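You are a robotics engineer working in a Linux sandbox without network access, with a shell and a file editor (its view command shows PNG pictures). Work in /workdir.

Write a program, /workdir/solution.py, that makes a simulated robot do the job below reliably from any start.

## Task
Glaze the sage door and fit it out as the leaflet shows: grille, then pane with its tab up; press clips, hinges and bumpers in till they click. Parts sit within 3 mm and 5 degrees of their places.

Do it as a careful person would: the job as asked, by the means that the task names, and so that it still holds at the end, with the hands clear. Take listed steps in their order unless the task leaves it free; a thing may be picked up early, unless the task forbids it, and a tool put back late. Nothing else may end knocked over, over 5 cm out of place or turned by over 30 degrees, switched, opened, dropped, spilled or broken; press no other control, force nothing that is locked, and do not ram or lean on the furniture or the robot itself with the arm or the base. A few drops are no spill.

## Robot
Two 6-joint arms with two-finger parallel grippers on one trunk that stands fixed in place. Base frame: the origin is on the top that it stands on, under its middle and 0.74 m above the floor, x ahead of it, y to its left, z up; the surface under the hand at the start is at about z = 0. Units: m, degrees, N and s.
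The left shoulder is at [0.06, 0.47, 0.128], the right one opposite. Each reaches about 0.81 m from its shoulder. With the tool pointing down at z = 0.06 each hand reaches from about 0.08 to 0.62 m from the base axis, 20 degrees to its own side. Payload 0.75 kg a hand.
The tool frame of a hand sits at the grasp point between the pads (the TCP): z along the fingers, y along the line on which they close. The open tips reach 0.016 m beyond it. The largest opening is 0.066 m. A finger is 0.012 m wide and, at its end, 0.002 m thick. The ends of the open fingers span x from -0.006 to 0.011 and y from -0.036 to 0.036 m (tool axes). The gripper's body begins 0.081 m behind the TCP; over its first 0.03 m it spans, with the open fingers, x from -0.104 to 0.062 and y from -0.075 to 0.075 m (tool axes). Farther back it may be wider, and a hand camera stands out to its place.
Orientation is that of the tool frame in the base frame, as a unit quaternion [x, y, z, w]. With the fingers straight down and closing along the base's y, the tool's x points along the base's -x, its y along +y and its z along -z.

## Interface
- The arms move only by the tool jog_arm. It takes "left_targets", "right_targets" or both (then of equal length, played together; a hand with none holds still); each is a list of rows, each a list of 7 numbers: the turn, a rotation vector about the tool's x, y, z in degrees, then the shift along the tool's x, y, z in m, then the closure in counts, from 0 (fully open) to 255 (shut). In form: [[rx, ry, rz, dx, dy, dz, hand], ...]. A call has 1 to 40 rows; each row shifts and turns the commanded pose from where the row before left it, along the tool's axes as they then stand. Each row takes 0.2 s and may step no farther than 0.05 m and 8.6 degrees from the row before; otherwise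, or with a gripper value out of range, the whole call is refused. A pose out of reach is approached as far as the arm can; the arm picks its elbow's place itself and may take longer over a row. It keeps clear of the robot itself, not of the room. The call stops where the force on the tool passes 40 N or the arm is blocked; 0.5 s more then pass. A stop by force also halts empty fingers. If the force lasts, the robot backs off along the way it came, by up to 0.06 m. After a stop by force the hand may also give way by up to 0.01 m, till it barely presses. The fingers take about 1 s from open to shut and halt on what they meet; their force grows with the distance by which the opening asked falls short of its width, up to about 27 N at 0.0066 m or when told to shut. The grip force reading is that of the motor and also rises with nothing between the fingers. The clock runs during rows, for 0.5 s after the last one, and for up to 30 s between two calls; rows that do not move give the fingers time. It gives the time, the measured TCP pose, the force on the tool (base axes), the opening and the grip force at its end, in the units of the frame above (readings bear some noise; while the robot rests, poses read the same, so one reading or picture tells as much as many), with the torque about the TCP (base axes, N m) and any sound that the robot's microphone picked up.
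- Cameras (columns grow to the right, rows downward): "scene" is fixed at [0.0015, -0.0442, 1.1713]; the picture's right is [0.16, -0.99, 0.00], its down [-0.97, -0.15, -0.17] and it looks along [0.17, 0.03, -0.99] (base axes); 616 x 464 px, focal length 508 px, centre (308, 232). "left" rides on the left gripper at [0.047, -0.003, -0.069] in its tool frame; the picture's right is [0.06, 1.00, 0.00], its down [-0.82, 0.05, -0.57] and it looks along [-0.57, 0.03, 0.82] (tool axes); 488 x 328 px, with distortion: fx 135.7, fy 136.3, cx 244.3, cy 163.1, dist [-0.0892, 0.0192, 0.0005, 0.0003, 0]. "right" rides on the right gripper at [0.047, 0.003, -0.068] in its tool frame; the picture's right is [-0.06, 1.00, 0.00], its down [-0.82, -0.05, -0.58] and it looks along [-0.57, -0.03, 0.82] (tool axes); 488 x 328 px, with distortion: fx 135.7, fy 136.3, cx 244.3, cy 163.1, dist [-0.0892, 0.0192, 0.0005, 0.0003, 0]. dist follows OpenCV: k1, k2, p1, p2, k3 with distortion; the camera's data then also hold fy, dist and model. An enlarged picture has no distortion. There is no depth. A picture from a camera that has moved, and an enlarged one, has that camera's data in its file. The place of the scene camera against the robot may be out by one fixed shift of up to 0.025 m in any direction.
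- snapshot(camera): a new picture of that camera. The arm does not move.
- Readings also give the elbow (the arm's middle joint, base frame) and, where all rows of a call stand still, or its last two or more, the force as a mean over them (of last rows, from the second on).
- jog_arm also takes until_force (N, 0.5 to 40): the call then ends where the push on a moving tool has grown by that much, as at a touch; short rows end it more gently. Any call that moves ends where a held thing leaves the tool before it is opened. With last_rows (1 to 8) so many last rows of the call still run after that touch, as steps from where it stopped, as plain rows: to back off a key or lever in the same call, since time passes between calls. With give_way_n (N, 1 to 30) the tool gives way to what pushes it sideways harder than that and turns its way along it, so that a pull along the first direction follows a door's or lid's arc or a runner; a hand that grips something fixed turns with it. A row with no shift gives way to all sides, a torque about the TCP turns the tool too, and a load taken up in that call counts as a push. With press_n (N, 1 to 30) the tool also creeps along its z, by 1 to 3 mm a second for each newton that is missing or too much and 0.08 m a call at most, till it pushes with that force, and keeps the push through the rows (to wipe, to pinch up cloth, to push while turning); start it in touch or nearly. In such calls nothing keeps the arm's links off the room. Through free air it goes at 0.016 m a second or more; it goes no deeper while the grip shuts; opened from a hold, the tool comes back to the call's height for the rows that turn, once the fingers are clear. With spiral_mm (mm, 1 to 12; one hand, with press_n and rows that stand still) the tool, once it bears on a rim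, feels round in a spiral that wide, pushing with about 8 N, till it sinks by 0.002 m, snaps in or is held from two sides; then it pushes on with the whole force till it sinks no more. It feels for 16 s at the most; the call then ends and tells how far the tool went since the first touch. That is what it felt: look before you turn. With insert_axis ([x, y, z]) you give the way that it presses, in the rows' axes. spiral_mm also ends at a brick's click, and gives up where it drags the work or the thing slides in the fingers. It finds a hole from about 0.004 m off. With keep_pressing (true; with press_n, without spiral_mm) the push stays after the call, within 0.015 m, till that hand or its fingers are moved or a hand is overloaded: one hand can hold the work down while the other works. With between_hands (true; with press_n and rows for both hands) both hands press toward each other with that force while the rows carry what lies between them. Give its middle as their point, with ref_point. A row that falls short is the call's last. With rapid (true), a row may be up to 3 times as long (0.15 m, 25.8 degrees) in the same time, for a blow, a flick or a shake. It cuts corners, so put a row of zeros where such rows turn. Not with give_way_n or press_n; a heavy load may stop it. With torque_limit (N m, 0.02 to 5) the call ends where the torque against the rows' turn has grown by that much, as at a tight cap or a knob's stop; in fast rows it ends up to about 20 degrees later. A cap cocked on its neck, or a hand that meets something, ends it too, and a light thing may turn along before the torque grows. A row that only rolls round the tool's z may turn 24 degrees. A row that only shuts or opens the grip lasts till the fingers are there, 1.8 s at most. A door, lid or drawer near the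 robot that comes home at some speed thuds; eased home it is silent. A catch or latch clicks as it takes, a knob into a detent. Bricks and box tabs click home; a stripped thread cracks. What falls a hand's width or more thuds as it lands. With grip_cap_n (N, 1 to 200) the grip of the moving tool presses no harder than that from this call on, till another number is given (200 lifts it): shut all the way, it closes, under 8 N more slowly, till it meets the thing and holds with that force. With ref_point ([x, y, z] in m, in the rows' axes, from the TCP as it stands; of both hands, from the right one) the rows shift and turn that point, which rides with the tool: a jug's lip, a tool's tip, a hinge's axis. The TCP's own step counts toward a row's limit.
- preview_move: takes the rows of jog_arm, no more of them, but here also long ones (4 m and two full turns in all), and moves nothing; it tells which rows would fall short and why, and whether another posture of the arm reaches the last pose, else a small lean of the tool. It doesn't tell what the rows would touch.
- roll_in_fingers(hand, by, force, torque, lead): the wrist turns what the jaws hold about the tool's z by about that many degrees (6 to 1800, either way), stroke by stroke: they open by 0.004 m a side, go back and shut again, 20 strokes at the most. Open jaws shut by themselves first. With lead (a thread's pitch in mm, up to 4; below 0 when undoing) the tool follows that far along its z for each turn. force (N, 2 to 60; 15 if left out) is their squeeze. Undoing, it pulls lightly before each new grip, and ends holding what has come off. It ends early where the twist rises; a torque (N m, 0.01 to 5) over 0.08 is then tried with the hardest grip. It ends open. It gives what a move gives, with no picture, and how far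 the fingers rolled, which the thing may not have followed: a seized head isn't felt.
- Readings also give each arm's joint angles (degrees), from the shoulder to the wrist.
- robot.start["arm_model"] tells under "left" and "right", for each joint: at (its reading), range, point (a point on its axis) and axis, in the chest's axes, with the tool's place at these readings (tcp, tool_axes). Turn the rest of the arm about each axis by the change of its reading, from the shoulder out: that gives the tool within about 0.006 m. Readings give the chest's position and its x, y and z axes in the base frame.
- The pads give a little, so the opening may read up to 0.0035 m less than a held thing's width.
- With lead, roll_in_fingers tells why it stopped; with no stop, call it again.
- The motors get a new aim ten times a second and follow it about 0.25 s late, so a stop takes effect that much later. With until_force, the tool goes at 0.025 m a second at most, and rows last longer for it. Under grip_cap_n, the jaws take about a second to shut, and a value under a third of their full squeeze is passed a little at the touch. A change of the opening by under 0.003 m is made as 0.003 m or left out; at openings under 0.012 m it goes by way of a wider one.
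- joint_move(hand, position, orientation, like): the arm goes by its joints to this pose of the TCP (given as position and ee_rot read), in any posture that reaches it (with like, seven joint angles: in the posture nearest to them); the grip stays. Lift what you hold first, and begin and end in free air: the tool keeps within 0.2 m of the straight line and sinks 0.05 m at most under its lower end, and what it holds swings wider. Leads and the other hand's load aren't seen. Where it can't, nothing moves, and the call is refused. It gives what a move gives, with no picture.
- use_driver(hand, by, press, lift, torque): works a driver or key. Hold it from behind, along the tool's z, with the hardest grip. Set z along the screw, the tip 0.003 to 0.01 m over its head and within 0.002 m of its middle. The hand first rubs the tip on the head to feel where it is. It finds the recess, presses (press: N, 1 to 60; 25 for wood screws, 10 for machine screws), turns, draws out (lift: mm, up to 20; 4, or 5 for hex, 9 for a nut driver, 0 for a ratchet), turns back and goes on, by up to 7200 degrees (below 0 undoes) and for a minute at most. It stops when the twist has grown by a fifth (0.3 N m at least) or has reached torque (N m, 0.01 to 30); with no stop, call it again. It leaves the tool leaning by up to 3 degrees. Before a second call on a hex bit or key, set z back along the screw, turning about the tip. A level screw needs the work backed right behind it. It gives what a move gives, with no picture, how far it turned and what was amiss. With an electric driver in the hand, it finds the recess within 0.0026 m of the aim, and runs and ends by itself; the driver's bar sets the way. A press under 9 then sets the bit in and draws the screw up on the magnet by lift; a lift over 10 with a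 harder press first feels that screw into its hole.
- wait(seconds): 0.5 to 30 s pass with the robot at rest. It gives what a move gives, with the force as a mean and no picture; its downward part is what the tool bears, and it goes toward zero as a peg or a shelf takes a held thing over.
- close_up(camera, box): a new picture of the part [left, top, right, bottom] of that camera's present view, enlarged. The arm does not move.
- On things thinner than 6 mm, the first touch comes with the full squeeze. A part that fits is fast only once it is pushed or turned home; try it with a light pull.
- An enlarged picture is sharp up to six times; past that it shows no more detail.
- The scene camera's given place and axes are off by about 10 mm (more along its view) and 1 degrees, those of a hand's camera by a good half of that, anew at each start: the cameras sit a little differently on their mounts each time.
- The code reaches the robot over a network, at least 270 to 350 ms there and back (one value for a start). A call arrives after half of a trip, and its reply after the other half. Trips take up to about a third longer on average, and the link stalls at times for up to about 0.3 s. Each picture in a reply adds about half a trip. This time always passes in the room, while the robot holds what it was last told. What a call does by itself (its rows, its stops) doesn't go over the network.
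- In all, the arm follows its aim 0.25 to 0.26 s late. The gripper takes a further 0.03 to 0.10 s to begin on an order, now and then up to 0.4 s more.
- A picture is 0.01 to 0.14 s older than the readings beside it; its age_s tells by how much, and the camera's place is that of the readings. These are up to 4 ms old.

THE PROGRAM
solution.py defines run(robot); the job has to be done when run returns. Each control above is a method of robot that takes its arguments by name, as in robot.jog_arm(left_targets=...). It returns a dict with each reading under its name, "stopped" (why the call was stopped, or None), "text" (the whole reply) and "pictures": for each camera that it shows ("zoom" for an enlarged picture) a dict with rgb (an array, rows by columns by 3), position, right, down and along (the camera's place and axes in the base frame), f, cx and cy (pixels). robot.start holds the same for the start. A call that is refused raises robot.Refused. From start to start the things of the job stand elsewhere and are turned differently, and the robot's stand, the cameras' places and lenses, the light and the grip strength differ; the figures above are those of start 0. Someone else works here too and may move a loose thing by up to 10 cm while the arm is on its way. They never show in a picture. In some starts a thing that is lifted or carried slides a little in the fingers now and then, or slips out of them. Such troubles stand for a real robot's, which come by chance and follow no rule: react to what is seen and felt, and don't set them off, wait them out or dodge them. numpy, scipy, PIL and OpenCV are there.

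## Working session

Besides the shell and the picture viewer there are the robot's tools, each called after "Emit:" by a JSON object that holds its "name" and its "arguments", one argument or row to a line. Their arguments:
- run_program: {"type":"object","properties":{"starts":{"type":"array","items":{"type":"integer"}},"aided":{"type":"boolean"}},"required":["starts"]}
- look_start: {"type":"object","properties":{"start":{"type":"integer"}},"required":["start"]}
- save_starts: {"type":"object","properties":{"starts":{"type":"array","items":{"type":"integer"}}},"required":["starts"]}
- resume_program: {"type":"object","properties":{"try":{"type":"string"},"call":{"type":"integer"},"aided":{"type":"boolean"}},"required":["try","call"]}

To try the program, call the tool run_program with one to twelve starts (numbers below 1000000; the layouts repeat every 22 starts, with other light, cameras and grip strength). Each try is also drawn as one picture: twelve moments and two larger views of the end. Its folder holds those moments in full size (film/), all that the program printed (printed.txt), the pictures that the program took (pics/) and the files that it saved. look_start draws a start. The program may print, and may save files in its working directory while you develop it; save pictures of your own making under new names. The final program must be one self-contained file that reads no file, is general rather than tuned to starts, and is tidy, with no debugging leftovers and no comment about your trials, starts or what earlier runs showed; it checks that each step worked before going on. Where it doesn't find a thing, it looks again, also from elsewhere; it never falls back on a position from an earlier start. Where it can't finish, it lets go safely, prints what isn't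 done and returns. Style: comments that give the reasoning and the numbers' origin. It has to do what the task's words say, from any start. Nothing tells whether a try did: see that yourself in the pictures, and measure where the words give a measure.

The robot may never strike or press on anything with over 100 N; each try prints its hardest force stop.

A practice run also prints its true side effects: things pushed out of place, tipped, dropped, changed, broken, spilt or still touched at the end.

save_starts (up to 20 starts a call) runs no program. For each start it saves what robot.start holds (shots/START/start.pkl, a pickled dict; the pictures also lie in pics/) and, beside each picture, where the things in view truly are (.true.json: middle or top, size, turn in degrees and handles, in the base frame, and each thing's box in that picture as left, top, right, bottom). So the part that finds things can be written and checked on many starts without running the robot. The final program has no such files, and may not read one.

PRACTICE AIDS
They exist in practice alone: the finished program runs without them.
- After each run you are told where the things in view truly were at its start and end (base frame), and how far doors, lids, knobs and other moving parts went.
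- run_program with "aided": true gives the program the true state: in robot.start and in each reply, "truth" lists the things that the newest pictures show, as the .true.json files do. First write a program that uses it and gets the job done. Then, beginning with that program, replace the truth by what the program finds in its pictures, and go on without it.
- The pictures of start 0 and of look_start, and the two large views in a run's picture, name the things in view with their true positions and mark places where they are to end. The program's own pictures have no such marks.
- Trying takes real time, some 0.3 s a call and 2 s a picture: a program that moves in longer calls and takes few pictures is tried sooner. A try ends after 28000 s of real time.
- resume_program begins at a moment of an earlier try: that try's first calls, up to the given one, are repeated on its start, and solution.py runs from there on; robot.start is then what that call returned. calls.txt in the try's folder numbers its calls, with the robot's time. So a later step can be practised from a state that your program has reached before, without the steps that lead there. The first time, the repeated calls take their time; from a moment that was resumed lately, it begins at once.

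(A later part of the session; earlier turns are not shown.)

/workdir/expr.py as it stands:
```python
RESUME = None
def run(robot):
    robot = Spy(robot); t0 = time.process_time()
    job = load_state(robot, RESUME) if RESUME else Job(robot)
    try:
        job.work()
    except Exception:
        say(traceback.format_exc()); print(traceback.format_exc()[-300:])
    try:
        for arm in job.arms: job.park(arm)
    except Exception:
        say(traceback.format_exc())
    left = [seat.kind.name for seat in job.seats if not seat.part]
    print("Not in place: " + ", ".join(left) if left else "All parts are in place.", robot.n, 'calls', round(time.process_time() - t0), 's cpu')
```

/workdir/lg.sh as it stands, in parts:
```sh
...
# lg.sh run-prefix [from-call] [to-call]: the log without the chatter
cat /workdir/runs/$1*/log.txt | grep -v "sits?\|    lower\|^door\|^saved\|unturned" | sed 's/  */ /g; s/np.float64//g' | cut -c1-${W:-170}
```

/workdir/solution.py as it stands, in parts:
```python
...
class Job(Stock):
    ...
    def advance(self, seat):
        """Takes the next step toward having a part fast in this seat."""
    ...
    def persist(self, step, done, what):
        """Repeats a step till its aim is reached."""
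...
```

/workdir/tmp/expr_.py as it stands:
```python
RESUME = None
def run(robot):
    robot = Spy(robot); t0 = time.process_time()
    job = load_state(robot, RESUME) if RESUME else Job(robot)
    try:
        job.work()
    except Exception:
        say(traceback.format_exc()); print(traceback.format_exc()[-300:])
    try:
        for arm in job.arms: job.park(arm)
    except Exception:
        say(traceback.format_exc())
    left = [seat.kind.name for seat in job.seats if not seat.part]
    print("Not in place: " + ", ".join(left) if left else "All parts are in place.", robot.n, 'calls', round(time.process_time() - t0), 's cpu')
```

Emit:
{"name": "run_program", "arguments": {
  "starts": [66,67,68,69,70,71,72,73,74,75,76,77],
  "aided": true
}}

```text
start 66: the program ran to its end; ended at 1782 s after 703 calls; force stops 0; side effects: none; picture: runs/032_start66/film.png
truly, at the start (base frame, m): glazing grille middle [0.427, 0.325, 0.025], turned -13.0 degrees; acrylic pane middle [0.468, 0.496, 0.036], turned -13.0 degrees; glazing clip middle [0.407, -0.212, 0.009], turned -149.0 degrees; glazing clip middle [0.359, -0.326, 0.018], turned 125.0 degrees; glazing clip middle [0.144, -0.337, 0.009], turned -29.0 degrees; glazing clip middle [0.276, -0.511, 0.009], turned -132.0 degrees; press-in hinge middle [0.118, -0.236, 0.014], turned -55.0 degrees; press-in hinge middle [0.293, -0.413, 0.023], turned -46.0 degrees; stem bumper middle [0.178, -0.077, 0.006], turned 175.0 degrees; stem bumper middle [0.254, -0.235, 0.015], turned 175.0 degrees; sage door middle [0.335, -0.005, 0.04], turned -90.0 degrees; fittings board middle [0.322, -0.334, 0.014], turned -90.0 degrees; leaflet middle [0.635, -0.132, 0.133], turned -83.0 degrees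; glazing rest middle [0.448, 0.41, 0.011], turned -103.0 degrees
truly, at the end (base frame, m): glazing grille middle [0.336, -0.005, 0.041], turned 90.0 degrees; acrylic pane middle [0.336, -0.005, 0.06], turned -90.0 degrees; glazing clip middle [0.336, 0.12, 0.05], turned -165.0 degrees; glazing clip middle [0.415, -0.005, 0.05], turned -31.0 degrees; glazing clip middle [0.256, -0.005, 0.05], turned -88.0 degrees; glazing clip middle [0.336, -0.129, 0.05], turned -132.0 degrees; press-in hinge middle [0.457, -0.105, 0.057], turned -90.0 degrees; press-in hinge middle [0.457, 0.095, 0.057], turned -91.0 degrees; stem bumper middle [0.178, -0.077, 0.006], turned 175.0 degrees; stem bumper middle [0.3, -0.081, 0.056], turned -41.0 degrees; glazing rest middle [0.448, 0.41, 0.011], turned -103.0 degrees; fittings board middle [0.322, -0.334, 0.014], turned -90.0 degrees
Trying again, as the fingers closed to 0 mm on the bumper.
Trying again, as the bumper isn't in the fingers as it was.
 lambda: seat.part, f"fitting a {seat.kind.name}")
    ~~~~~~~~~~~~^^^^^^^^^^^^^^^^^^^^^^^^^^^^^^^^^^^^^^^^^^^^^^^^^^^^^^^^^^^^^^^^^^^^^^^^^^^^^^
  File "solution.py", line 1955, in persist
    raise DeadEnd(f"{what} fails again and again")
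<run_path>.DeadEnd: fitting a bumper fails again and again

Not in place: bumper, bumper 703 calls 387 s cpu

start 67: the program ran to its end; ended at 1470 s after 641 calls; force stops 1, the hardest at 40 N; side effects: none; picture: runs/032_start67/film.png
truly, at the start (base frame, m): glazing grille middle [0.349, 0.414, 0.025], turned -6.0 degrees; acrylic pane middle [0.367, 0.589, 0.036], turned -6.0 degrees; glazing clip middle [0.232, -0.252, 0.018], turned 79.0 degrees; glazing clip middle [0.132, 0.042, 0.009], turned 65.0 degrees; glazing clip middle [0.133, -0.333, 0.009], turned -148.0 degrees; glazing clip middle [0.364, -0.223, 0.018], turned 61.0 degrees; press-in hinge middle [0.439, -0.227, 0.023], turned 160.0 degrees; press-in hinge middle [0.132, -0.064, 0.014], turned 51.0 degrees; glazing rest middle [0.358, 0.501, 0.011], turned -96.0 degrees; fittings board middle [0.359, -0.275, 0.014], turned -104.0 degrees
truly, at the end (base frame, m): glazing grille middle [0.336, 0.094, 0.041], turned 90.0 degrees; acrylic pane middle [0.336, 0.094, 0.06], turned -90.0 degrees; glazing clip middle [0.335, -0.029, 0.05], turned 81.0 degrees; glazing clip middle [0.336, 0.22, 0.05], turned 34.0 degrees; glazing clip middle [0.256, 0.095, 0.05], turned 76.0 degrees; glazing clip middle [0.415, 0.095, 0.05], turned 31.0 degrees; press-in hinge middle [0.457, 0.195, 0.057], turned -90.0 degrees; press-in hinge middle [0.456, -0.005, 0.057], turned -90.0 degrees; stem bumper middle [0.233, 0.243, 0.051], turned -71.0 degrees; stem bumper middle [0.232, -0.053, 0.051], turned 12.0 degrees; glazing rest middle [0.358, 0.501, 0.011], turned -96.0 degrees; fittings board middle [0.359, -0.275, 0.014], turned -104.0 degrees; sage door middle [0.336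, 0.095, 0.04], turned -90.0 degrees
Trying again, as the right arm met something on its way.
Trying again, as the clip isn't where it was.
Trying again, as the bumper isn't in the fingers as it was.
Trying again, as the right arm can't reach along that line.
Trying again, as the bumper isn't where it was.
Trying again, as something keeps the fingers from the bumper.
All parts are in place. 641 calls 173 s cpu

start 68: the program ran to its end; ended at 1132 s after 522 calls; force stops 0; side effects: none; picture: runs/032_start68/film.png
truly, at the start (base frame, m): glazing grille middle [0.291, 0.311, 0.025], turned -6.0 degrees; acrylic pane middle [0.309, 0.486, 0.036], turned -6.0 degrees; glazing clip middle [0.263, -0.275, 0.018], turned 104.0 degrees; glazing clip middle [0.121, -0.058, 0.009], turned 164.0 degrees; glazing clip middle [0.462, -0.412, 0.009], turned -5.0 degrees; glazing clip middle [0.133, -0.285, 0.009], turned -139.0 degrees; press-in hinge middle [0.359, -0.274, 0.023], turned 152.0 degrees; press-in hinge middle [0.254, -0.408, 0.023], turned -3.0 degrees; stem bumper middle [0.368, 0.005, 0.018], turned 40.0 degrees; stem bumper middle [0.325, -0.502, 0.006], turned -93.0 degrees; sage door middle [0.335, -0.005, 0.04], turned -90.0 degrees; fittings board middle [0.315, -0.34, 0.014], turned -90.0 degrees; leaflet middle [0.634, 0.054, 0.133], turned -83.0 degrees; glazing rest middle [0.3, 0.398, 0.011], turned -96.0 degrees
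truly, at the end (base frame, m): glazing grille middle [0.334, -0.003, 0.041], turned 90.0 degrees; acrylic pane middle [0.334, -0.004, 0.06], turned 90.0 degrees; glazing clip middle [0.414, -0.004, 0.05], turned -49.0 degrees; glazing clip middle [0.255, -0.004, 0.05], turned -180.0 degrees; glazing clip middle [0.334, -0.129, 0.05], turned -5.0 degrees; glazing clip middle [0.334, 0.12, 0.05], turned 85.0 degrees; press-in hinge middle [0.455, 0.096, 0.057], turned -90.0 degrees; press-in hinge middle [0.455, -0.104, 0.057], turned -90.0 degrees; stem bumper middle [0.231, 0.144, 0.051], turned 52.0 degrees; stem bumper middle [0.231, -0.152, 0.051], turned -64.0 degrees; glazing rest middle [0.3, 0.398, 0.011], turned -96.0 degrees; fittings board middle [0.315, -0.34, 0.014], turned -90.0 degrees
Trying again, as the grille didn't come up.
All parts are in place. 522 calls 64 s cpu

start 69: the program ran to its end; ended at 1442 s after 597 calls; force stops 0; side effects: none; picture: runs/032_start69/film.png
truly, at the start (base frame, m): glazing grille middle [0.384, 0.417, 0.025], turned 11.0 degrees; acrylic pane middle [0.35, 0.59, 0.036], turned 11.0 degrees; glazing clip middle [0.203, -0.406, 0.009], turned 45.0 degrees; glazing clip middle [0.14, -0.248, 0.009], turned -102.0 degrees; glazing clip middle [0.357, -0.119, 0.009], turned 51.0 degrees; glazing clip middle [0.424, -0.265, 0.018], turned 60.0 degrees; press-in hinge middle [0.333, -0.319, 0.023], turned -117.0 degrees; press-in hinge middle [0.155, -0.157, 0.015], turned 88.0 degrees; stem bumper middle [0.14, -0.217, 0.006], turned -96.0 degrees; sage door middle [0.335, 0.095, 0.04], turned -90.0 degrees; fittings board middle [0.315, -0.24, 0.014], turned -90.0 degrees; leaflet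 middle [0.643, 0.154, 0.133], turned -88.0 degrees
truly, at the end (base frame, m): glazing grille middle [0.333, 0.097, 0.041], turned 90.0 degrees; acrylic pane middle [0.335, 0.095, 0.06], turned 90.0 degrees; glazing clip middle [0.334, -0.029, 0.05], turned -105.0 degrees; glazing clip middle [0.334, 0.22, 0.05], turned 151.0 degrees; glazing clip middle [0.255, 0.096, 0.05], turned -154.0 degrees; glazing clip middle [0.414, 0.096, 0.05], turned -75.0 degrees; press-in hinge middle [0.455, 0.196, 0.057], turned -90.0 degrees; press-in hinge middle [0.455, -0.004, 0.057], turned -90.0 degrees; stem bumper middle [0.231, 0.244, 0.051], turned 58.0 degrees; stem bumper middle [0.231, -0.052, 0.051], turned 58.0 degrees; glazing rest middle [0.367, 0.503, 0.011], turned -79.0 degrees; fittings board middle [0.315, -0.24, 0.014], turned -90.0 degrees; sage door middle [0.334, 0.096, 0.04], turned -90.0 degrees
Trying again, as the left arm met something on its way.
Trying again, as the bumper isn't where it was.
All parts are in place. 597 calls 195 s cpu

start 70: the program ran to its end; ended at 1614 s after 674 calls; force stops 3, the hardest at 42 N; side effects: none; picture: runs/032_start70/film.png
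truly, at the start (base frame, m): glazing grille middle [0.32, 0.485, 0.025], turned -1.0 degrees; acrylic pane middle [0.323, 0.661, 0.036], turned -1.0 degrees; glazing clip middle [0.078, -0.057, 0.009], turned -137.0 degrees; glazing clip middle [0.084, -0.123, 0.009], turned 169.0 degrees; glazing clip middle [0.091, -0.228, 0.009], turned -116.0 degrees; glazing clip middle [0.18, -0.198, 0.018], turned 108.0 degrees; press-in hinge middle [0.217, -0.409, 0.014], turned 134.0 degrees; press-in hinge middle [0.466, -0.143, 0.014], turned 6.0 degrees; sage door middle [0.285, 0.145, 0.04], turned -90.0 degrees; fittings board middle [0.265, -0.19, 0.014], turned -90.0 degrees; leaflet middle [0.581, 0.189, 0.133], turned -93.0 degrees
truly, at the end (base frame, m): glazing grille middle [0.284, 0.145, 0.041], turned 91.0 degrees; acrylic pane middle [0.284, 0.144, 0.06], turned 90.0 degrees; glazing clip middle [0.284, 0.269, 0.05], turned -135.0 degrees; glazing clip middle [0.205, 0.144, 0.05], turned 141.0 degrees; glazing clip middle [0.286, 0.02, 0.05], turned 154.0 degrees; glazing clip middle [0.364, 0.145, 0.05], turned 6.0 degrees; press-in hinge middle [0.407, 0.046, 0.057], turned -89.0 degrees; press-in hinge middle [0.405, 0.246, 0.057], turned -90.0 degrees; stem bumper middle [0.183, -0.004, 0.052], turned 77.0 degrees; glazing rest middle [0.322, 0.573, 0.011], turned -91.0 degrees; fittings board middle [0.265, -0.19, 0.014], turned -90.0 degrees; sage door middle [0.285, 0.145, 0.04], turned -90.0 degrees; leaflet middle [0.581, 0.189, 0.133], turned -93.0 degrees
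 lambda: seat.part, f"fitting a {seat.kind.name}")
    ~~~~~~~~~~~~^^^^^^^^^^^^^^^^^^^^^^^^^^^^^^^^^^^^^^^^^^^^^^^^^^^^^^^^^^^^^^^^^^^^^^^^^^^^^^
  File "solution.py", line 1955, in persist
    raise DeadEnd(f"{what} fails again and again")
<run_path>.DeadEnd: fitting a bumper fails again and again

Not in place: bumper 674 calls 117 s cpu

start 71: the program ran to its end; ended at 1680 s after 729 calls; force stops 0; side effects: none; picture: runs/032_start71/film.png
truly, at the start (base frame, m): glazing grille middle [0.355, 0.447, 0.025], turned 25.0 degrees; acrylic pane middle [0.28, 0.606, 0.036], turned 25.0 degrees; glazing clip middle [0.137, -0.048, 0.009], turned 48.0 degrees; glazing clip middle [0.133, -0.272, 0.009], turned 83.0 degrees; glazing clip middle [0.127, -0.317, 0.009], turned 31.0 degrees; glazing clip middle [0.117, -0.203, 0.009], turned 65.0 degrees; press-in hinge middle [0.468, -0.181, 0.015], turned -141.0 degrees; press-in hinge middle [0.258, -0.384, 0.016], turned -86.0 degrees; stem bumper middle [0.314, -0.351, 0.015], turned 89.0 degrees; stem bumper middle [0.103, -0.122, 0.006], turned -162.0 degrees; sage door middle [0.335, 0.095, 0.04], turned -90.0 degrees; fittings board middle [0.318, -0.256, 0.014], turned -84.0 degrees; leaflet middle [0.642, -0.013, 0.133], turned -88.0 degrees
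truly, at the end (base frame, m): glazing grille middle [0.336, 0.095, 0.041], turned 91.0 degrees; acrylic pane middle [0.335, 0.094, 0.06], turned 90.0 degrees; glazing clip middle [0.334, 0.219, 0.05], turned 35.0 degrees; glazing clip middle [0.336, -0.03, 0.05], turned 73.0 degrees; glazing clip middle [0.256, 0.094, 0.05], turned -88.0 degrees; glazing clip middle [0.415, 0.095, 0.05], turned -69.0 degrees; press-in hinge middle [0.456, 0.195, 0.057], turned -89.0 degrees; press-in hinge middle [0.457, -0.005, 0.057], turned -89.0 degrees; stem bumper middle [0.231, 0.242, 0.051], turned -13.0 degrees; stem bumper middle [0.233, -0.054, 0.051], turned 51.0 degrees; glazing rest middle [0.318, 0.527, 0.011], turned -65.0 degrees; fittings board middle [0.318, -0.256, 0.014], turned -84.0 degrees; sage door middle [0.335, 0.094, 0.04], turned -90.0 degrees
Trying again, as the right arm can't reach along that line.
Trying again, as the bumper isn't where it was.
Trying again, as the bumper doesn't go into its place.
All parts are in place. 729 calls 155 s cpu

start 72: the program ran to its end; ended at 1287 s after 554 calls; force stops 0; side effects: none; picture: runs/032_start72/film.png
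truly, at the start (base frame, m): glazing grille middle [0.351, 0.322, 0.025], turned 6.0 degrees; acrylic pane middle [0.334, 0.497, 0.036], turned 6.0 degrees; glazing clip middle [0.353, -0.456, 0.009], turned 113.0 degrees; glazing clip middle [0.141, -0.339, 0.009], turned 26.0 degrees; glazing clip middle [0.3, -0.237, 0.018], turned -14.0 degrees; glazing clip middle [0.225, -0.479, 0.009], turned -80.0 degrees; press-in hinge middle [0.45, -0.351, 0.016], turned 105.0 degrees; press-in hinge middle [0.098, -0.174, 0.014], turned -163.0 degrees; stem bumper middle [0.353, -0.112, 0.018], turned 114.0 degrees; stem bumper middle [0.027, -0.217, 0.006], turned 123.0 degrees; sage door middle [0.335, -0.005, 0.04], turned -90.0 degrees; fittings board middle [0.315, -0.34, 0.014], turned -90.0 degrees; leaflet middle [0.64, -0.051, 0.133], turned -83.0 degrees
truly, at the end (base frame, m): glazing grille middle [0.334, -0.005, 0.041], turned 90.0 degrees; acrylic pane middle [0.334, -0.004, 0.06], turned 90.0 degrees; glazing clip middle [0.334, 0.12, 0.05], turned 11.0 degrees; glazing clip middle [0.255, -0.005, 0.05], turned -32.0 degrees; glazing clip middle [0.414, -0.004, 0.05], turned -161.0 degrees; glazing clip middle [0.334, -0.129, 0.05], turned -79.0 degrees; press-in hinge middle [0.455, 0.096, 0.057], turned -90.0 degrees; press-in hinge middle [0.455, -0.104, 0.057], turned -89.0 degrees; stem bumper middle [0.231, 0.143, 0.051], turned -50.0 degrees; stem bumper middle [0.231, -0.153, 0.051], turned -124.0 degrees; glazing rest middle [0.342, 0.409, 0.011], turned -84.0 degrees; fittings board middle [0.315, -0.34, 0.014], turned -90.0 degrees
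Trying again, as the bumper isn't in the fingers as it was.
All parts are in place. 554 calls 99 s cpu

start 73: the program ran to its end; ended at 1584 s after 677 calls; force stops 1, the hardest at 40 N; side effects: none; picture: runs/032_start73/film.png
truly, at the start (base frame, m): glazing grille middle [0.404, 0.428, 0.025], turned 16.0 degrees; acrylic pane middle [0.356, 0.597, 0.036], turned 16.0 degrees; glazing clip middle [0.131, -0.279, 0.009], turned 54.0 degrees; glazing clip middle [0.463, -0.133, 0.009], turned 9.0 degrees; glazing clip middle [0.347, -0.258, 0.018], turned 165.0 degrees; glazing clip middle [0.163, -0.354, 0.009], turned -158.0 degrees; press-in hinge middle [0.157, -0.153, 0.016], turned -133.0 degrees; press-in hinge middle [0.441, -0.279, 0.023], turned 101.0 degrees; stem bumper middle [0.351, -0.402, 0.006], turned -128.0 degrees; stem bumper middle [0.197, -0.048, 0.018], turned 142.0 degrees; sage door middle [0.335, 0.095, 0.04], turned -90.0 degrees; leaflet middle [0.625, 0.049, 0.133], turned -87.0 degrees; fittings board middle [0.315, -0.24, 0.014], turned -90.0 degrees
truly, at the end (base frame, m): glazing grille middle [0.336, 0.095, 0.041], turned 90.0 degrees; acrylic pane middle [0.336, 0.094, 0.06], turned 90.0 degrees; glazing clip middle [0.335, -0.029, 0.05], turned 10.0 degrees; glazing clip middle [0.335, 0.22, 0.05], turned 61.0 degrees; glazing clip middle [0.415, 0.095, 0.05], turned 29.0 degrees; glazing clip middle [0.256, 0.095, 0.05], turned 108.0 degrees; press-in hinge middle [0.456, 0.195, 0.057], turned -90.0 degrees; press-in hinge middle [0.456, -0.005, 0.057], turned -90.0 degrees; stem bumper middle [0.232, 0.243, 0.051], turned 55.0 degrees; stem bumper middle [0.232, -0.053, 0.051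], turned -63.0 degrees; glazing rest middle [0.38, 0.512, 0.011], turned -74.0 degrees; fittings board middle [0.315, -0.24, 0.014], turned -90.0 degrees; sage door middle [0.335, 0.095, 0.04], turned -90.0 degrees
Trying again, as the left arm met something on its way.
Trying again, as the clip isn't in the fingers as it was.
All parts are in place. 677 calls 181 s cpu

start 74: the program ran to its end; ended at 1130 s after 515 calls; force stops 0; side effects: none; picture: runs/032_start74/film.png
truly, at the start (base frame, m): glazing grille middle [0.238, 0.218, 0.025], turned -18.0 degrees; acrylic pane middle [0.291, 0.386, 0.036], turned -18.0 degrees; glazing clip middle [0.117, -0.151, 0.009], turned -121.0 degrees; glazing clip middle [0.189, -0.317, 0.009], turned -21.0 degrees; glazing clip middle [0.311, -0.557, 0.009], turned 113.0 degrees; glazing clip middle [0.223, -0.603, 0.009], turned 30.0 degrees; press-in hinge middle [0.033, -0.291, 0.014], turned 54.0 degrees; press-in hinge middle [0.386, -0.482, 0.023], turned -178.0 degrees; stem bumper middle [0.232, -0.361, 0.015], turned 170.0 degrees; stem bumper middle [0.482, -0.481, 0.006], turned 15.0 degrees; fittings board middle [0.315, -0.44, 0.014], turned -90.0 degrees; glazing rest middle [0.264, 0.302, 0.011], turned -108.0 degrees; sage door middle [0.335, -0.105, 0.04], turned -90.0 degrees
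truly, at the end (base frame, m): glazing grille middle [0.336, -0.106, 0.041], turned 90.0 degrees; acrylic pane middle [0.336, -0.106, 0.06], turned 90.0 degrees; glazing clip middle [0.256, -0.106, 0.05], turned -76.0 degrees; glazing clip middle [0.336, 0.019, 0.05], turned 159.0 degrees; glazing clip middle [0.415, -0.106, 0.05], turned 114.0 degrees; glazing clip middle [0.336, -0.23, 0.05], turned 30.0 degrees; press-in hinge middle [0.457, -0.206, 0.057], turned -90.0 degrees; press-in hinge middle [0.457, -0.006, 0.057], turned -90.0 degrees; stem bumper middle [0.233, -0.254, 0.051], turned -37.0 degrees; stem bumper middle [0.233, 0.042, 0.051], turned -58.0 degrees; fittings board middle [0.312, -0.445, 0.014], turned -88.0 degrees; glazing rest middle [0.264, 0.302, 0.011], turned -108.0 degrees; sage door middle [0.336, -0.106, 0.04], turned -90.0 degrees
Trying again, as the bumper isn't in the fingers as it was.
Trying again, as the bumper isn't in the fingers as it was.
All parts are in place. 515 calls 103 s cpu

start 75: the program ran to its end; ended at 1377 s after 634 calls; force stops 0; side effects: none; picture: runs/032_start75/film.png
truly, at the start (base frame, m): glazing grille middle [0.319, 0.396, 0.025], turned -18.0 degrees; acrylic pane middle [0.373, 0.563, 0.036], turned -18.0 degrees; glazing clip middle [0.462, -0.225, 0.009], turned -4.0 degrees; glazing clip middle [0.156, -0.203, 0.009], turned 61.0 degrees; glazing clip middle [0.304, -0.408, 0.009], turned 23.0 degrees; glazing clip middle [0.153, -0.156, 0.009], turned -123.0 degrees; press-in hinge middle [0.37, -0.395, 0.016], turned 0.0 degrees; press-in hinge middle [0.481, -0.362, 0.014], turned -76.0 degrees; stem bumper middle [0.062, -0.172, 0.006], turned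 -53.0 degrees; stem bumper middle [0.311, -0.243, 0.016], turned -70.0 degrees; sage door middle [0.335, 0.045, 0.04], turned -90.0 degrees; fittings board middle [0.315, -0.29, 0.014], turned -90.0 degrees; leaflet middle [0.613, 0.058, 0.133], turned -90.0 degrees
truly, at the end (base frame, m): glazing grille middle [0.336, 0.045, 0.041], turned -90.0 degrees; acrylic pane middle [0.336, 0.047, 0.06], turned -90.0 degrees; glazing clip middle [0.336, -0.079, 0.05], turned -4.0 degrees; glazing clip middle [0.415, 0.046, 0.05], turned -44.0 degrees; glazing clip middle [0.256, 0.046, 0.05], turned -7.0 degrees; glazing clip middle [0.336, 0.17, 0.05], turned 177.0 degrees; press-in hinge middle [0.457, 0.146, 0.057], turned -90.0 degrees; press-in hinge middle [0.457, -0.054, 0.057], turned -90.0 degrees; stem bumper middle [0.233, -0.102, 0.051], turned -78.0 degrees; stem bumper middle [0.233, 0.194, 0.051], turned 41.0 degrees; glazing rest middle [0.346, 0.48, 0.011], turned -108.0 degrees; fittings board middle [0.315, -0.29, 0.014], turned -90.0 degrees
Trying again, as the left arm met something on its way.
Trying again, as the left arm met something on its way.
Trying again, as the bumper doesn't go into its place.
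All parts are in place. 634 calls 93 s cpu

start 76: the program ran to its end; ended at 1337 s after 559 calls; force stops 1, the hardest at 42 N; side effects: none; picture: runs/032_start76/film.png
truly, at the start (base frame, m): glazing grille middle [0.333, 0.209, 0.025], turned -9.0 degrees; acrylic pane middle [0.361, 0.383, 0.036], turned -9.0 degrees; glazing clip middle [0.418, -0.556, 0.009], turned -115.0 degrees; glazing clip middle [0.297, -0.369, 0.018], turned 13.0 degrees; glazing clip middle [0.13, -0.187, 0.009], turned -26.0 degrees; glazing clip middle [0.338, -0.513, 0.018], turned 38.0 degrees; press-in hinge middle [0.447, -0.411, 0.025], turned 40.0 degrees; press-in hinge middle [0.256, -0.619, 0.014], turned 25.0 degrees; stem bumper middle [0.166, -0.606, 0.006], turned -18.0 degrees; stem bumper middle [0.249, -0.326, 0.008], turned 95.0 degrees; fittings board middle [0.315, -0.44, 0.014], turned -90.0 degrees; glazing rest middle [0.347, 0.296, 0.011], turned -99.0 degrees; sage door middle [0.335, -0.105, 0.04], turned -90.0 degrees
truly, at the end (base frame, m): glazing grille middle [0.335, -0.105, 0.041], turned 90.0 degrees; acrylic pane middle [0.335, -0.104, 0.06], turned 90.0 degrees; glazing clip middle [0.334, -0.229, 0.05], turned -116.0 degrees; glazing clip middle [0.414, -0.105, 0.05], turned 14.0 degrees; glazing clip middle [0.255, -0.104, 0.05], turned -27.0 degrees; glazing clip middle [0.335, 0.02, 0.05], turned -142.0 degrees; press-in hinge middle [0.455, -0.205, 0.057], turned -90.0 degrees; press-in hinge middle [0.456, -0.005, 0.057], turned -90.0 degrees; stem bumper middle [0.231, -0.252, 0.051], turned 12.0 degrees; fittings board middle [0.313, -0.436, 0.014], turned -91.0 degrees; glazing rest middle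 [0.347, 0.296, 0.011], turned -99.0 degrees; sage door middle [0.335, -0.104, 0.04], turned -90.0 degrees
Trying again, as something keeps the fingers from the bumper.
Trying again, as something keeps the fingers from the bumper.
Trying again, as something keeps the fingers from the bumper.
Trying again, as something keeps the fingers from the bumper.
Trying again, as something keeps the fingers from the bumper.
Trying again, as something keeps the fingers from the bumper.
Trying again, as the bumper isn't in the fingers as it was.
All parts are in place. 559 calls 162 s cpu

start 77: the program ran to its end; ended at 1357 s after 549 calls; force stops 0; side effects: none; picture: runs/032_start77/film.png
truly, at the start (base frame, m): glazing grille middle [0.357, 0.423, 0.025], turned 25.0 degrees; acrylic pane middle [0.282, 0.582, 0.036], turned 25.0 degrees; glazing clip middle [0.299, -0.368, 0.009], turned -28.0 degrees; glazing clip middle [0.185, -0.366, 0.009], turned 110.0 degrees; glazing clip middle [0.303, -0.122, 0.013], turned 62.0 degrees; glazing clip middle [0.254, -0.34, 0.018], turned -70.0 degrees; press-in hinge middle [0.031, -0.169, 0.014], turned 40.0 degrees; press-in hinge middle [0.355, -0.244, 0.023], turned 50.0 degrees; stem bumper middle [0.284, 0.133, 0.018], turned -90.0 degrees; stem bumper middle [0.474, -0.383, 0.006], turned -154.0 degrees; sage door middle [0.335, 0.095, 0.04], turned -90.0 degrees; fittings board middle [0.315, -0.24, 0.014], turned -90.0 degrees; leaflet middle [0.636, 0.015, 0.133], turned -94.0 degrees
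truly, at the end (base frame, m): glazing grille middle [0.336, 0.094, 0.041], turned -90.0 degrees; acrylic pane middle [0.336, 0.094, 0.06], turned 90.0 degrees; glazing clip middle [0.415, 0.094, 0.05], turned -164.0 degrees; glazing clip middle [0.256, 0.094, 0.05], turned 155.0 degrees; glazing clip middle [0.335, -0.03, 0.05], turned -108.0 degrees; glazing clip middle [0.336, 0.219, 0.05], turned -116.0 degrees; press-in hinge middle [0.457, -0.006, 0.057], turned -90.0 degrees; press-in hinge middle [0.457, 0.194, 0.057], turned -90.0 degrees; stem bumper middle [0.233, 0.242, 0.051], turned 35.0 degrees; stem bumper middle [0.232, -0.054, 0.051], turned -70.0 degrees; glazing rest middle [0.32, 0.503, 0.011], turned -65.0 degrees; fittings board middle [0.315, -0.24, 0.014], turned -90.0 degrees; sage door middle [0.336, 0.094, 0.04], turned -90.0 degrees
Trying again, as the clip isn't where it was.
All parts are in place. 549 calls 168 s cpu
```

```bash
cd /workdir; cp solution.py tmp/sol_032.py; cp -r src tmp/src_032
for s in 66 70; do echo == $s; grep "LEG\|TROUBLE\|SEAT" runs/032_start$s/log.txt | sed 's/  */ /g; s/np.float64//g' | cut -c1-150 | awk '/SEAT bumper/{p=1} p'; done
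```

```text
== 66
SEAT bumper [-103. 148.]
LEG bumper right 371 costs 0.003 0.002 [ 253. -235.8 14.5 72.8 92. -107.2] tilts [2, 2] w 0.013 to [ 299.2 -84.1 55.6 -135.1 92. 44.9] False
LEG bumper left 392 costs 1.381 1.266 [298.7 -85.1 55. 45.3 92. 45.3] tilts [47, 45] w 0.013 to [232.3 140.8 50. 30. 0. 0. ] True
TROUBLE 401 the fingers closed to 0 mm on the bumper
LEG bumper right 408 costs 1.282 0.202 [288.3 -93.7 55. 39.7 92. 39.7] tilts [18, 18] w 0.013 to [299.2 -84.1 55.6 44.9 92. 44.9] False
LEG bumper right 430 costs 1.174 0.331 [299.3 -83.8 55.2 44.2 92. 44.2] tilts [23, 23] w 0.013 to [299.2 -84.1 55.6 44.9 92. 44.9] False
LEG bumper right 450 costs 1.169 0.331 [300.6 -84.9 55.1 42.2 92. 42.2] tilts [23, 23] w 0.013 to [299.2 -84.1 55.6 44.9 92. 44.9] False
LEG bumper right 470 costs 1.175 0.331 [299. -86.2 55.2 44.3 92. 44.3] tilts [23, 23] w 0.013 to [299.2 -84.1 55.6 44.9 92. 44.9] False
LEG bumper right 490 costs 1.176 0.331 [299.4 -83.8 54.9 45.9 92. 45.9] tilts [23, 23] w 0.013 to [299.2 -84.1 55.6 44.9 92. 44.9] False
LEG bumper right 510 costs 1.176 0.331 [299.4 -83.7 55.1 45.7 92. 45.7] tilts [23, 23] w 0.013 to [299.2 -84.1 55.6 44.9 92. 44.9] False
LEG bumper right 530 costs 1.175 0.331 [300.1 -82.9 55.1 44.4 92. 44.4] tilts [23, 23] w 0.013 to [299.2 -84.1 55.6 44.9 92. 44.9] False
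LEG bumper right 554 costs 1.171 0.331 [300.7 -84.7 54.7 42.9 92. 42.9] tilts [23, 23] w 0.013 to [299.2 -84.1 55.6 44.9 92. 44.9] False
LEG bumper right 574 costs 1.173 0.331 [298.2 -84.7 55.1 43.4 92. 43.4] tilts [23, 23] w 0.013 to [299.2 -84.1 55.6 44.9 92. 44.9] False
LEG bumper right 596 costs 1.174 0.331 [299.8 -83.2 55. 43.9 92. 43.9] tilts [23, 23] w 0.013 to [299.2 -84.1 55.6 44.9 92. 44.9] False
LEG bumper right 618 costs 1.176 0.331 [300. -81.2 54.8 45.3 92. 45.3] tilts [23, 23] w 0.013 to [299.2 -84.1 55.6 44.9 92. 44.9] False
TROUBLE 628 the bumper isn't in the fingers as it was
LEG bumper right 637 costs 1.170 0.331 [300.1 -81.9 55. 42.4 92. 42.4] tilts [23, 23] w 0.013 to [299.2 -84.1 55.6 44.9 92. 44.9] False
LEG bumper right 657 costs 1.176 0.331 [299.4 -82.6 55.1 45.3 92. 45.3] tilts [23, 23] w 0.013 to [299.2 -84.1 55.6 44.9 92. 44.9] False
LEG bumper right 679 costs 1.174 0.331 [302. -83.4 55.1 44.2 92. 44.2] tilts [23, 23] w 0.013 to [299.2 -84.1 55.6 44.9 92. 44.9] False
== 70
SEAT bumper [-103. 148.]
LEG bumper right 392 costs 1.134 0.681 [ 122.3 -340.7 6.2 -135. 92. -135. ] tilts [33, 33] w 0.013 to [319.4 67.1 55.6 90.1 92. 90.1] False
LEG bumper left 414 costs 1.381 1.266 [316. 66. 54.9 89.4 92. 89.4] tilts [47, 45] w 0.013 to [181.2 292. 50. 30. 0. 0. ] True
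SEAT bumper [-103. -148.]
LEG bumper left 442 costs 3.205 0.202 [119.8 60.8 5.6 172.2 92. 172.2] tilts [18, 18] w 0.013 to [319.4 69.1 55.6 -89.9 92. -89.9] False
LEG bumper right 462 costs 1.381 1.266 [319.6 68.9 54.7 -89. 92. -89. ] tilts [47, 45] w 0.013 to [181.5 -4. 50. -75. 0. 0. ] True
```

```bash
cd /workdir; wc -l src/*; ls runs | tail -20; cat mk.sh lg.sh build.py
```

```text
   118 src/a_geometry.py
   141 src/b_fit.py
   106 src/c_door.py
    98 src/ca_shapes.py
   160 src/cb_find.py
    55 src/d_room.py
   350 src/e_arm.py
    76 src/f_calibration.py
   125 src/g_cell.py
   121 src/h_parts.py
   158 src/i_stock.py
   136 src/j_plan.py
   202 src/k_hands.py
   136 src/l_job.py
  1982 total
027_start22
028_start22
029_start22
030_start22
031_start47
031_start50
031_start52
031_start58
032_start66
032_start67
032_start68
032_start69
032_start70
032_start71
032_start72
032_start73
032_start74
032_start75
032_start76
032_start77
#!/bin/sh
# mk.sh [state.pkl]: development build, optionally resuming from a saved state
cd /workdir
if [ -n "$1" ]; then sed "s#^RESUME = None#RESUME = '/workdir/$1'#" expr.py > tmp/expr_.py; else cp expr.py tmp/expr_.py; fi
python3 build.py dev.py tmp/expr_.py
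#!/bin/sh
# lg.sh run-prefix [from-call] [to-call]: the log without the chatter
cat /workdir/runs/$1*/log.txt | grep -v "sits?\|    lower\|^door\|^saved\|unturned" | sed 's/  */ /g; s/np.float64//g' | cut -c1-${W:-170}
import sys,glob
parts=sorted(glob.glob('src/*.py'))
s=''.join(open(p).read() for p in parts)
clean=''.join(l for l in s.splitlines(True) if not l.rstrip().endswith('#dev'))
open('lib.py','w').write(clean)
if len(sys.argv)>1:
    for extra in sys.argv[1:]: s+='\n\n'+open(extra).read()
else: s=clean
open('solution.py','w').write(s)
compile(s,'solution.py','exec')
```

```bash
cd /workdir; cat src/l_job.py
```

```text
# ---------------------------------------------------------------- the job

class Job(Stock):

    def carry(self, part, start, end, into_seat):
        """Takes a part along one leg. Returns whether that went as planned."""
        carry = Carry(self, part, start)
        say('LEG', part.kind.name, start.arm.side, start.arm.robot.n, 'costs', start.cost, end.cost, P6(start.T), 'tilts', [round(degrees_between((h.T @ h.grip.pose)[:3, 2], -Z)) for h in (start, end)], 'w', start.grip.width, 'to', P6(end.T), into_seat)   #dev
        try:
            carry.pick()
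            (carry.insert if into_seat else carry.put_down)(end.T)
            return True
        except Trouble as trouble:
            print(f"Trying again, as {trouble}.")
            say('TROUBLE', start.arm.robot.n, trouble)   #dev
            carry.break_off()
            return False

    def shut_in(self):
        """The fittings that lie inside the frame, where the grille would shut them in."""
        return [part for part in self.parts if part.kind in FITTINGS and self.over_door(part.middle) and part.middle[2] < DOOR_TOP]

    def clear_opening(self):
        """Finds the fittings, and moves one that is inside the frame onto it."""
        self.find(FITTINGS, self.lost)
        for part in self.shut_in()[:1]:
            cost, start, end = Planner(self, part).aside()
            if cost < np.inf:
                self.carry(part, start, end, False)
            self.examine(part)

    def sits(self, part, T):
        """Whether a part, as last seen, lies in the seat at T, or stands in it ready to be pressed."""
        x, kind = step_between(T, part.T), part.kind
        facing = abs(wrapped(np.radians(heading((inv(T) @ part.T)[:3, 0])) * 360 / kind.symmetry)) * kind.symmetry / 360
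        say('  sits?', kind.name, D6(T, part.T), np.degrees(facing))   #dev
        return (norm(x[:2]) < 0.0025 and part.T[2, 3] - T[2, 3] < (0.0018 if kind in GLAZING else kind.entry - 0.001)
                and degrees_between(part.T[:3, 2], Z) < 10 and (kind.round or facing < np.radians(3)))

    def pressing_pose(self, top, part):
        """An arm and its pose with the shut fingertips on this spot, as upright as they can be there."""
        fingers, options = finger_shape(0)[60:], []
        for arm in self.arms:
            for yaw in range(0, 360, 15):
                for tilt in range(-30, 31, 5):
                    hand = hand_pose(top, yaw, tilt)
                    q = arm.joints_for(up(0.03) @ hand)
                    if arm.margin(q) > 5 and self.room.gap(apply(hand, np.vstack([fingers, BODY])), [part]) > 0.008:
                        slant = tilt * (1.3 - 0.3 * abs(np.cos(np.radians(yaw - heading(top - arm.shoulder)))))
                        options.append((abs(slant) + max(0, 20 - arm.margin(q)) + 4 * stretch_cost(q) + 6 * self.parked(arm)
                                        + np.degrees(norm(step_between(arm.pose, hand)[3:])) / 60, arm, hand))
        if not options:
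            raise OutOfReach(f"no arm can press on the {part.kind.name}")
        return min(options, key=lambda option: option[0])[1:]

    def press_home(self, part, T):
        """Presses a fitting that stands in the seat at T till it clicks."""
        kind = part.kind
        top = (0.001, 0, kind.body.points[:, 2].max())
        arm, hand = self.pressing_pose(apply(T, top), part)
        self.use(arm).grip(0, now=False)
        arm.travel(up(0.035) @ hand)
        view = self.view_of(arm, kind, part.T)
        fit = improve([view], kind, part.T, 2, 2)
        say('  before press', arm.side, arm.robot.n, degrees_between(hand[:3, 2], -Z), fit.merit, D6(part.T, fit.T)); keep(view, kind.name + '_bp', T=fit.T)   #dev
        if fit.merit < 0.6 * kind.good:
            return False
        hand = shift(apply(part.T, top) - apply(T, top)) @ hand
        arm.move(up(0.006) @ hand, 0.008)
        arm.heard = ""
        arm.lower(up(-0.002) @ hand)
        clicked = arm.push((24, 30, 35), "snap")
        arm.move(up(0.03) @ hand, 0.008, touching=True)
        return clicked

    def advance(self, seat):
        """Takes the next step toward having a part fast in this seat."""
        kind, T = seat.kind, self.door @ seat.T
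        self.find([kind], self.lost)
        free = [part for part in self.parts if part.kind is kind and not part.seat]
        part = next((part for part in free if self.sits(part, T)), None)
        if part is None:
            plans = [(*Planner(self, part).toward(T), part) for part in free]
            cost, start, end, last, part = min(plans, key=lambda plan: plan[0])
            if cost == np.inf:
                for part in free:
                    self.examine(part)
                raise Trouble(f"no hand can take a {kind.name} as it lies")
            if self.carry(part, start, end, last) and last and kind in FITTINGS:
                return                  # it is looked at before it is pressed
        elif kind in GLAZING or part.clicked or self.press_home(part, T):
            seat.part, part.seat = part, seat
            return self.record(part, T)
        self.examine(part)

    def persist(self, step, done, what):
        """Repeats a step till its aim is reached."""
        for _ in range(16):
            try:
                if done():
                    return
                step()
            except Trouble as trouble:
                print(f"Trying again, as {trouble}.")
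                say('TROUBLE', self.left.robot.n, trouble)   #dev
        if not done():
            raise DeadEnd(f"{what} fails again and again")

    def work(self):
        if not self.calibration.sightings:   #dev
            self.set_up()   #dev
            save_state(self)   #dev
        if not self.calibration.sightings:
            self.set_up()
        # The glazing lies on the left and the fittings on the right.
        self.persist(lambda: self.find(GLAZING, np.array([0.35, 0.42, 0.01])),
                     lambda: not any(map(self.missing, GLAZING)), "looking for the glazing")
        self.lost = np.array([0.3, -0.25, 0.01])
        self.persist(self.clear_opening, lambda: not any(map(self.missing, FITTINGS)) and not self.shut_in(), "clearing the opening")
        for seat in self.seats:
            say('SEAT', seat.kind.name, seat.T[:2, 3] * 1e3); save_state(self)   #dev
            self.persist(lambda: self.advance(seat), lambda: seat.part, f"fitting a {seat.kind.name}")


def run(robot):
    job = Job(robot)
    try:
        job.work()
    except (Trouble, DeadEnd, robot.Refused) as trouble:
        print(f"Stopped, as {trouble}.")
    for arm in job.arms:
        job.park(arm)
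    left = [seat.kind.name for seat in job.seats if not seat.part]
    print("Not in place: " + ", ".join(left) if left else "All parts are in place.")
```

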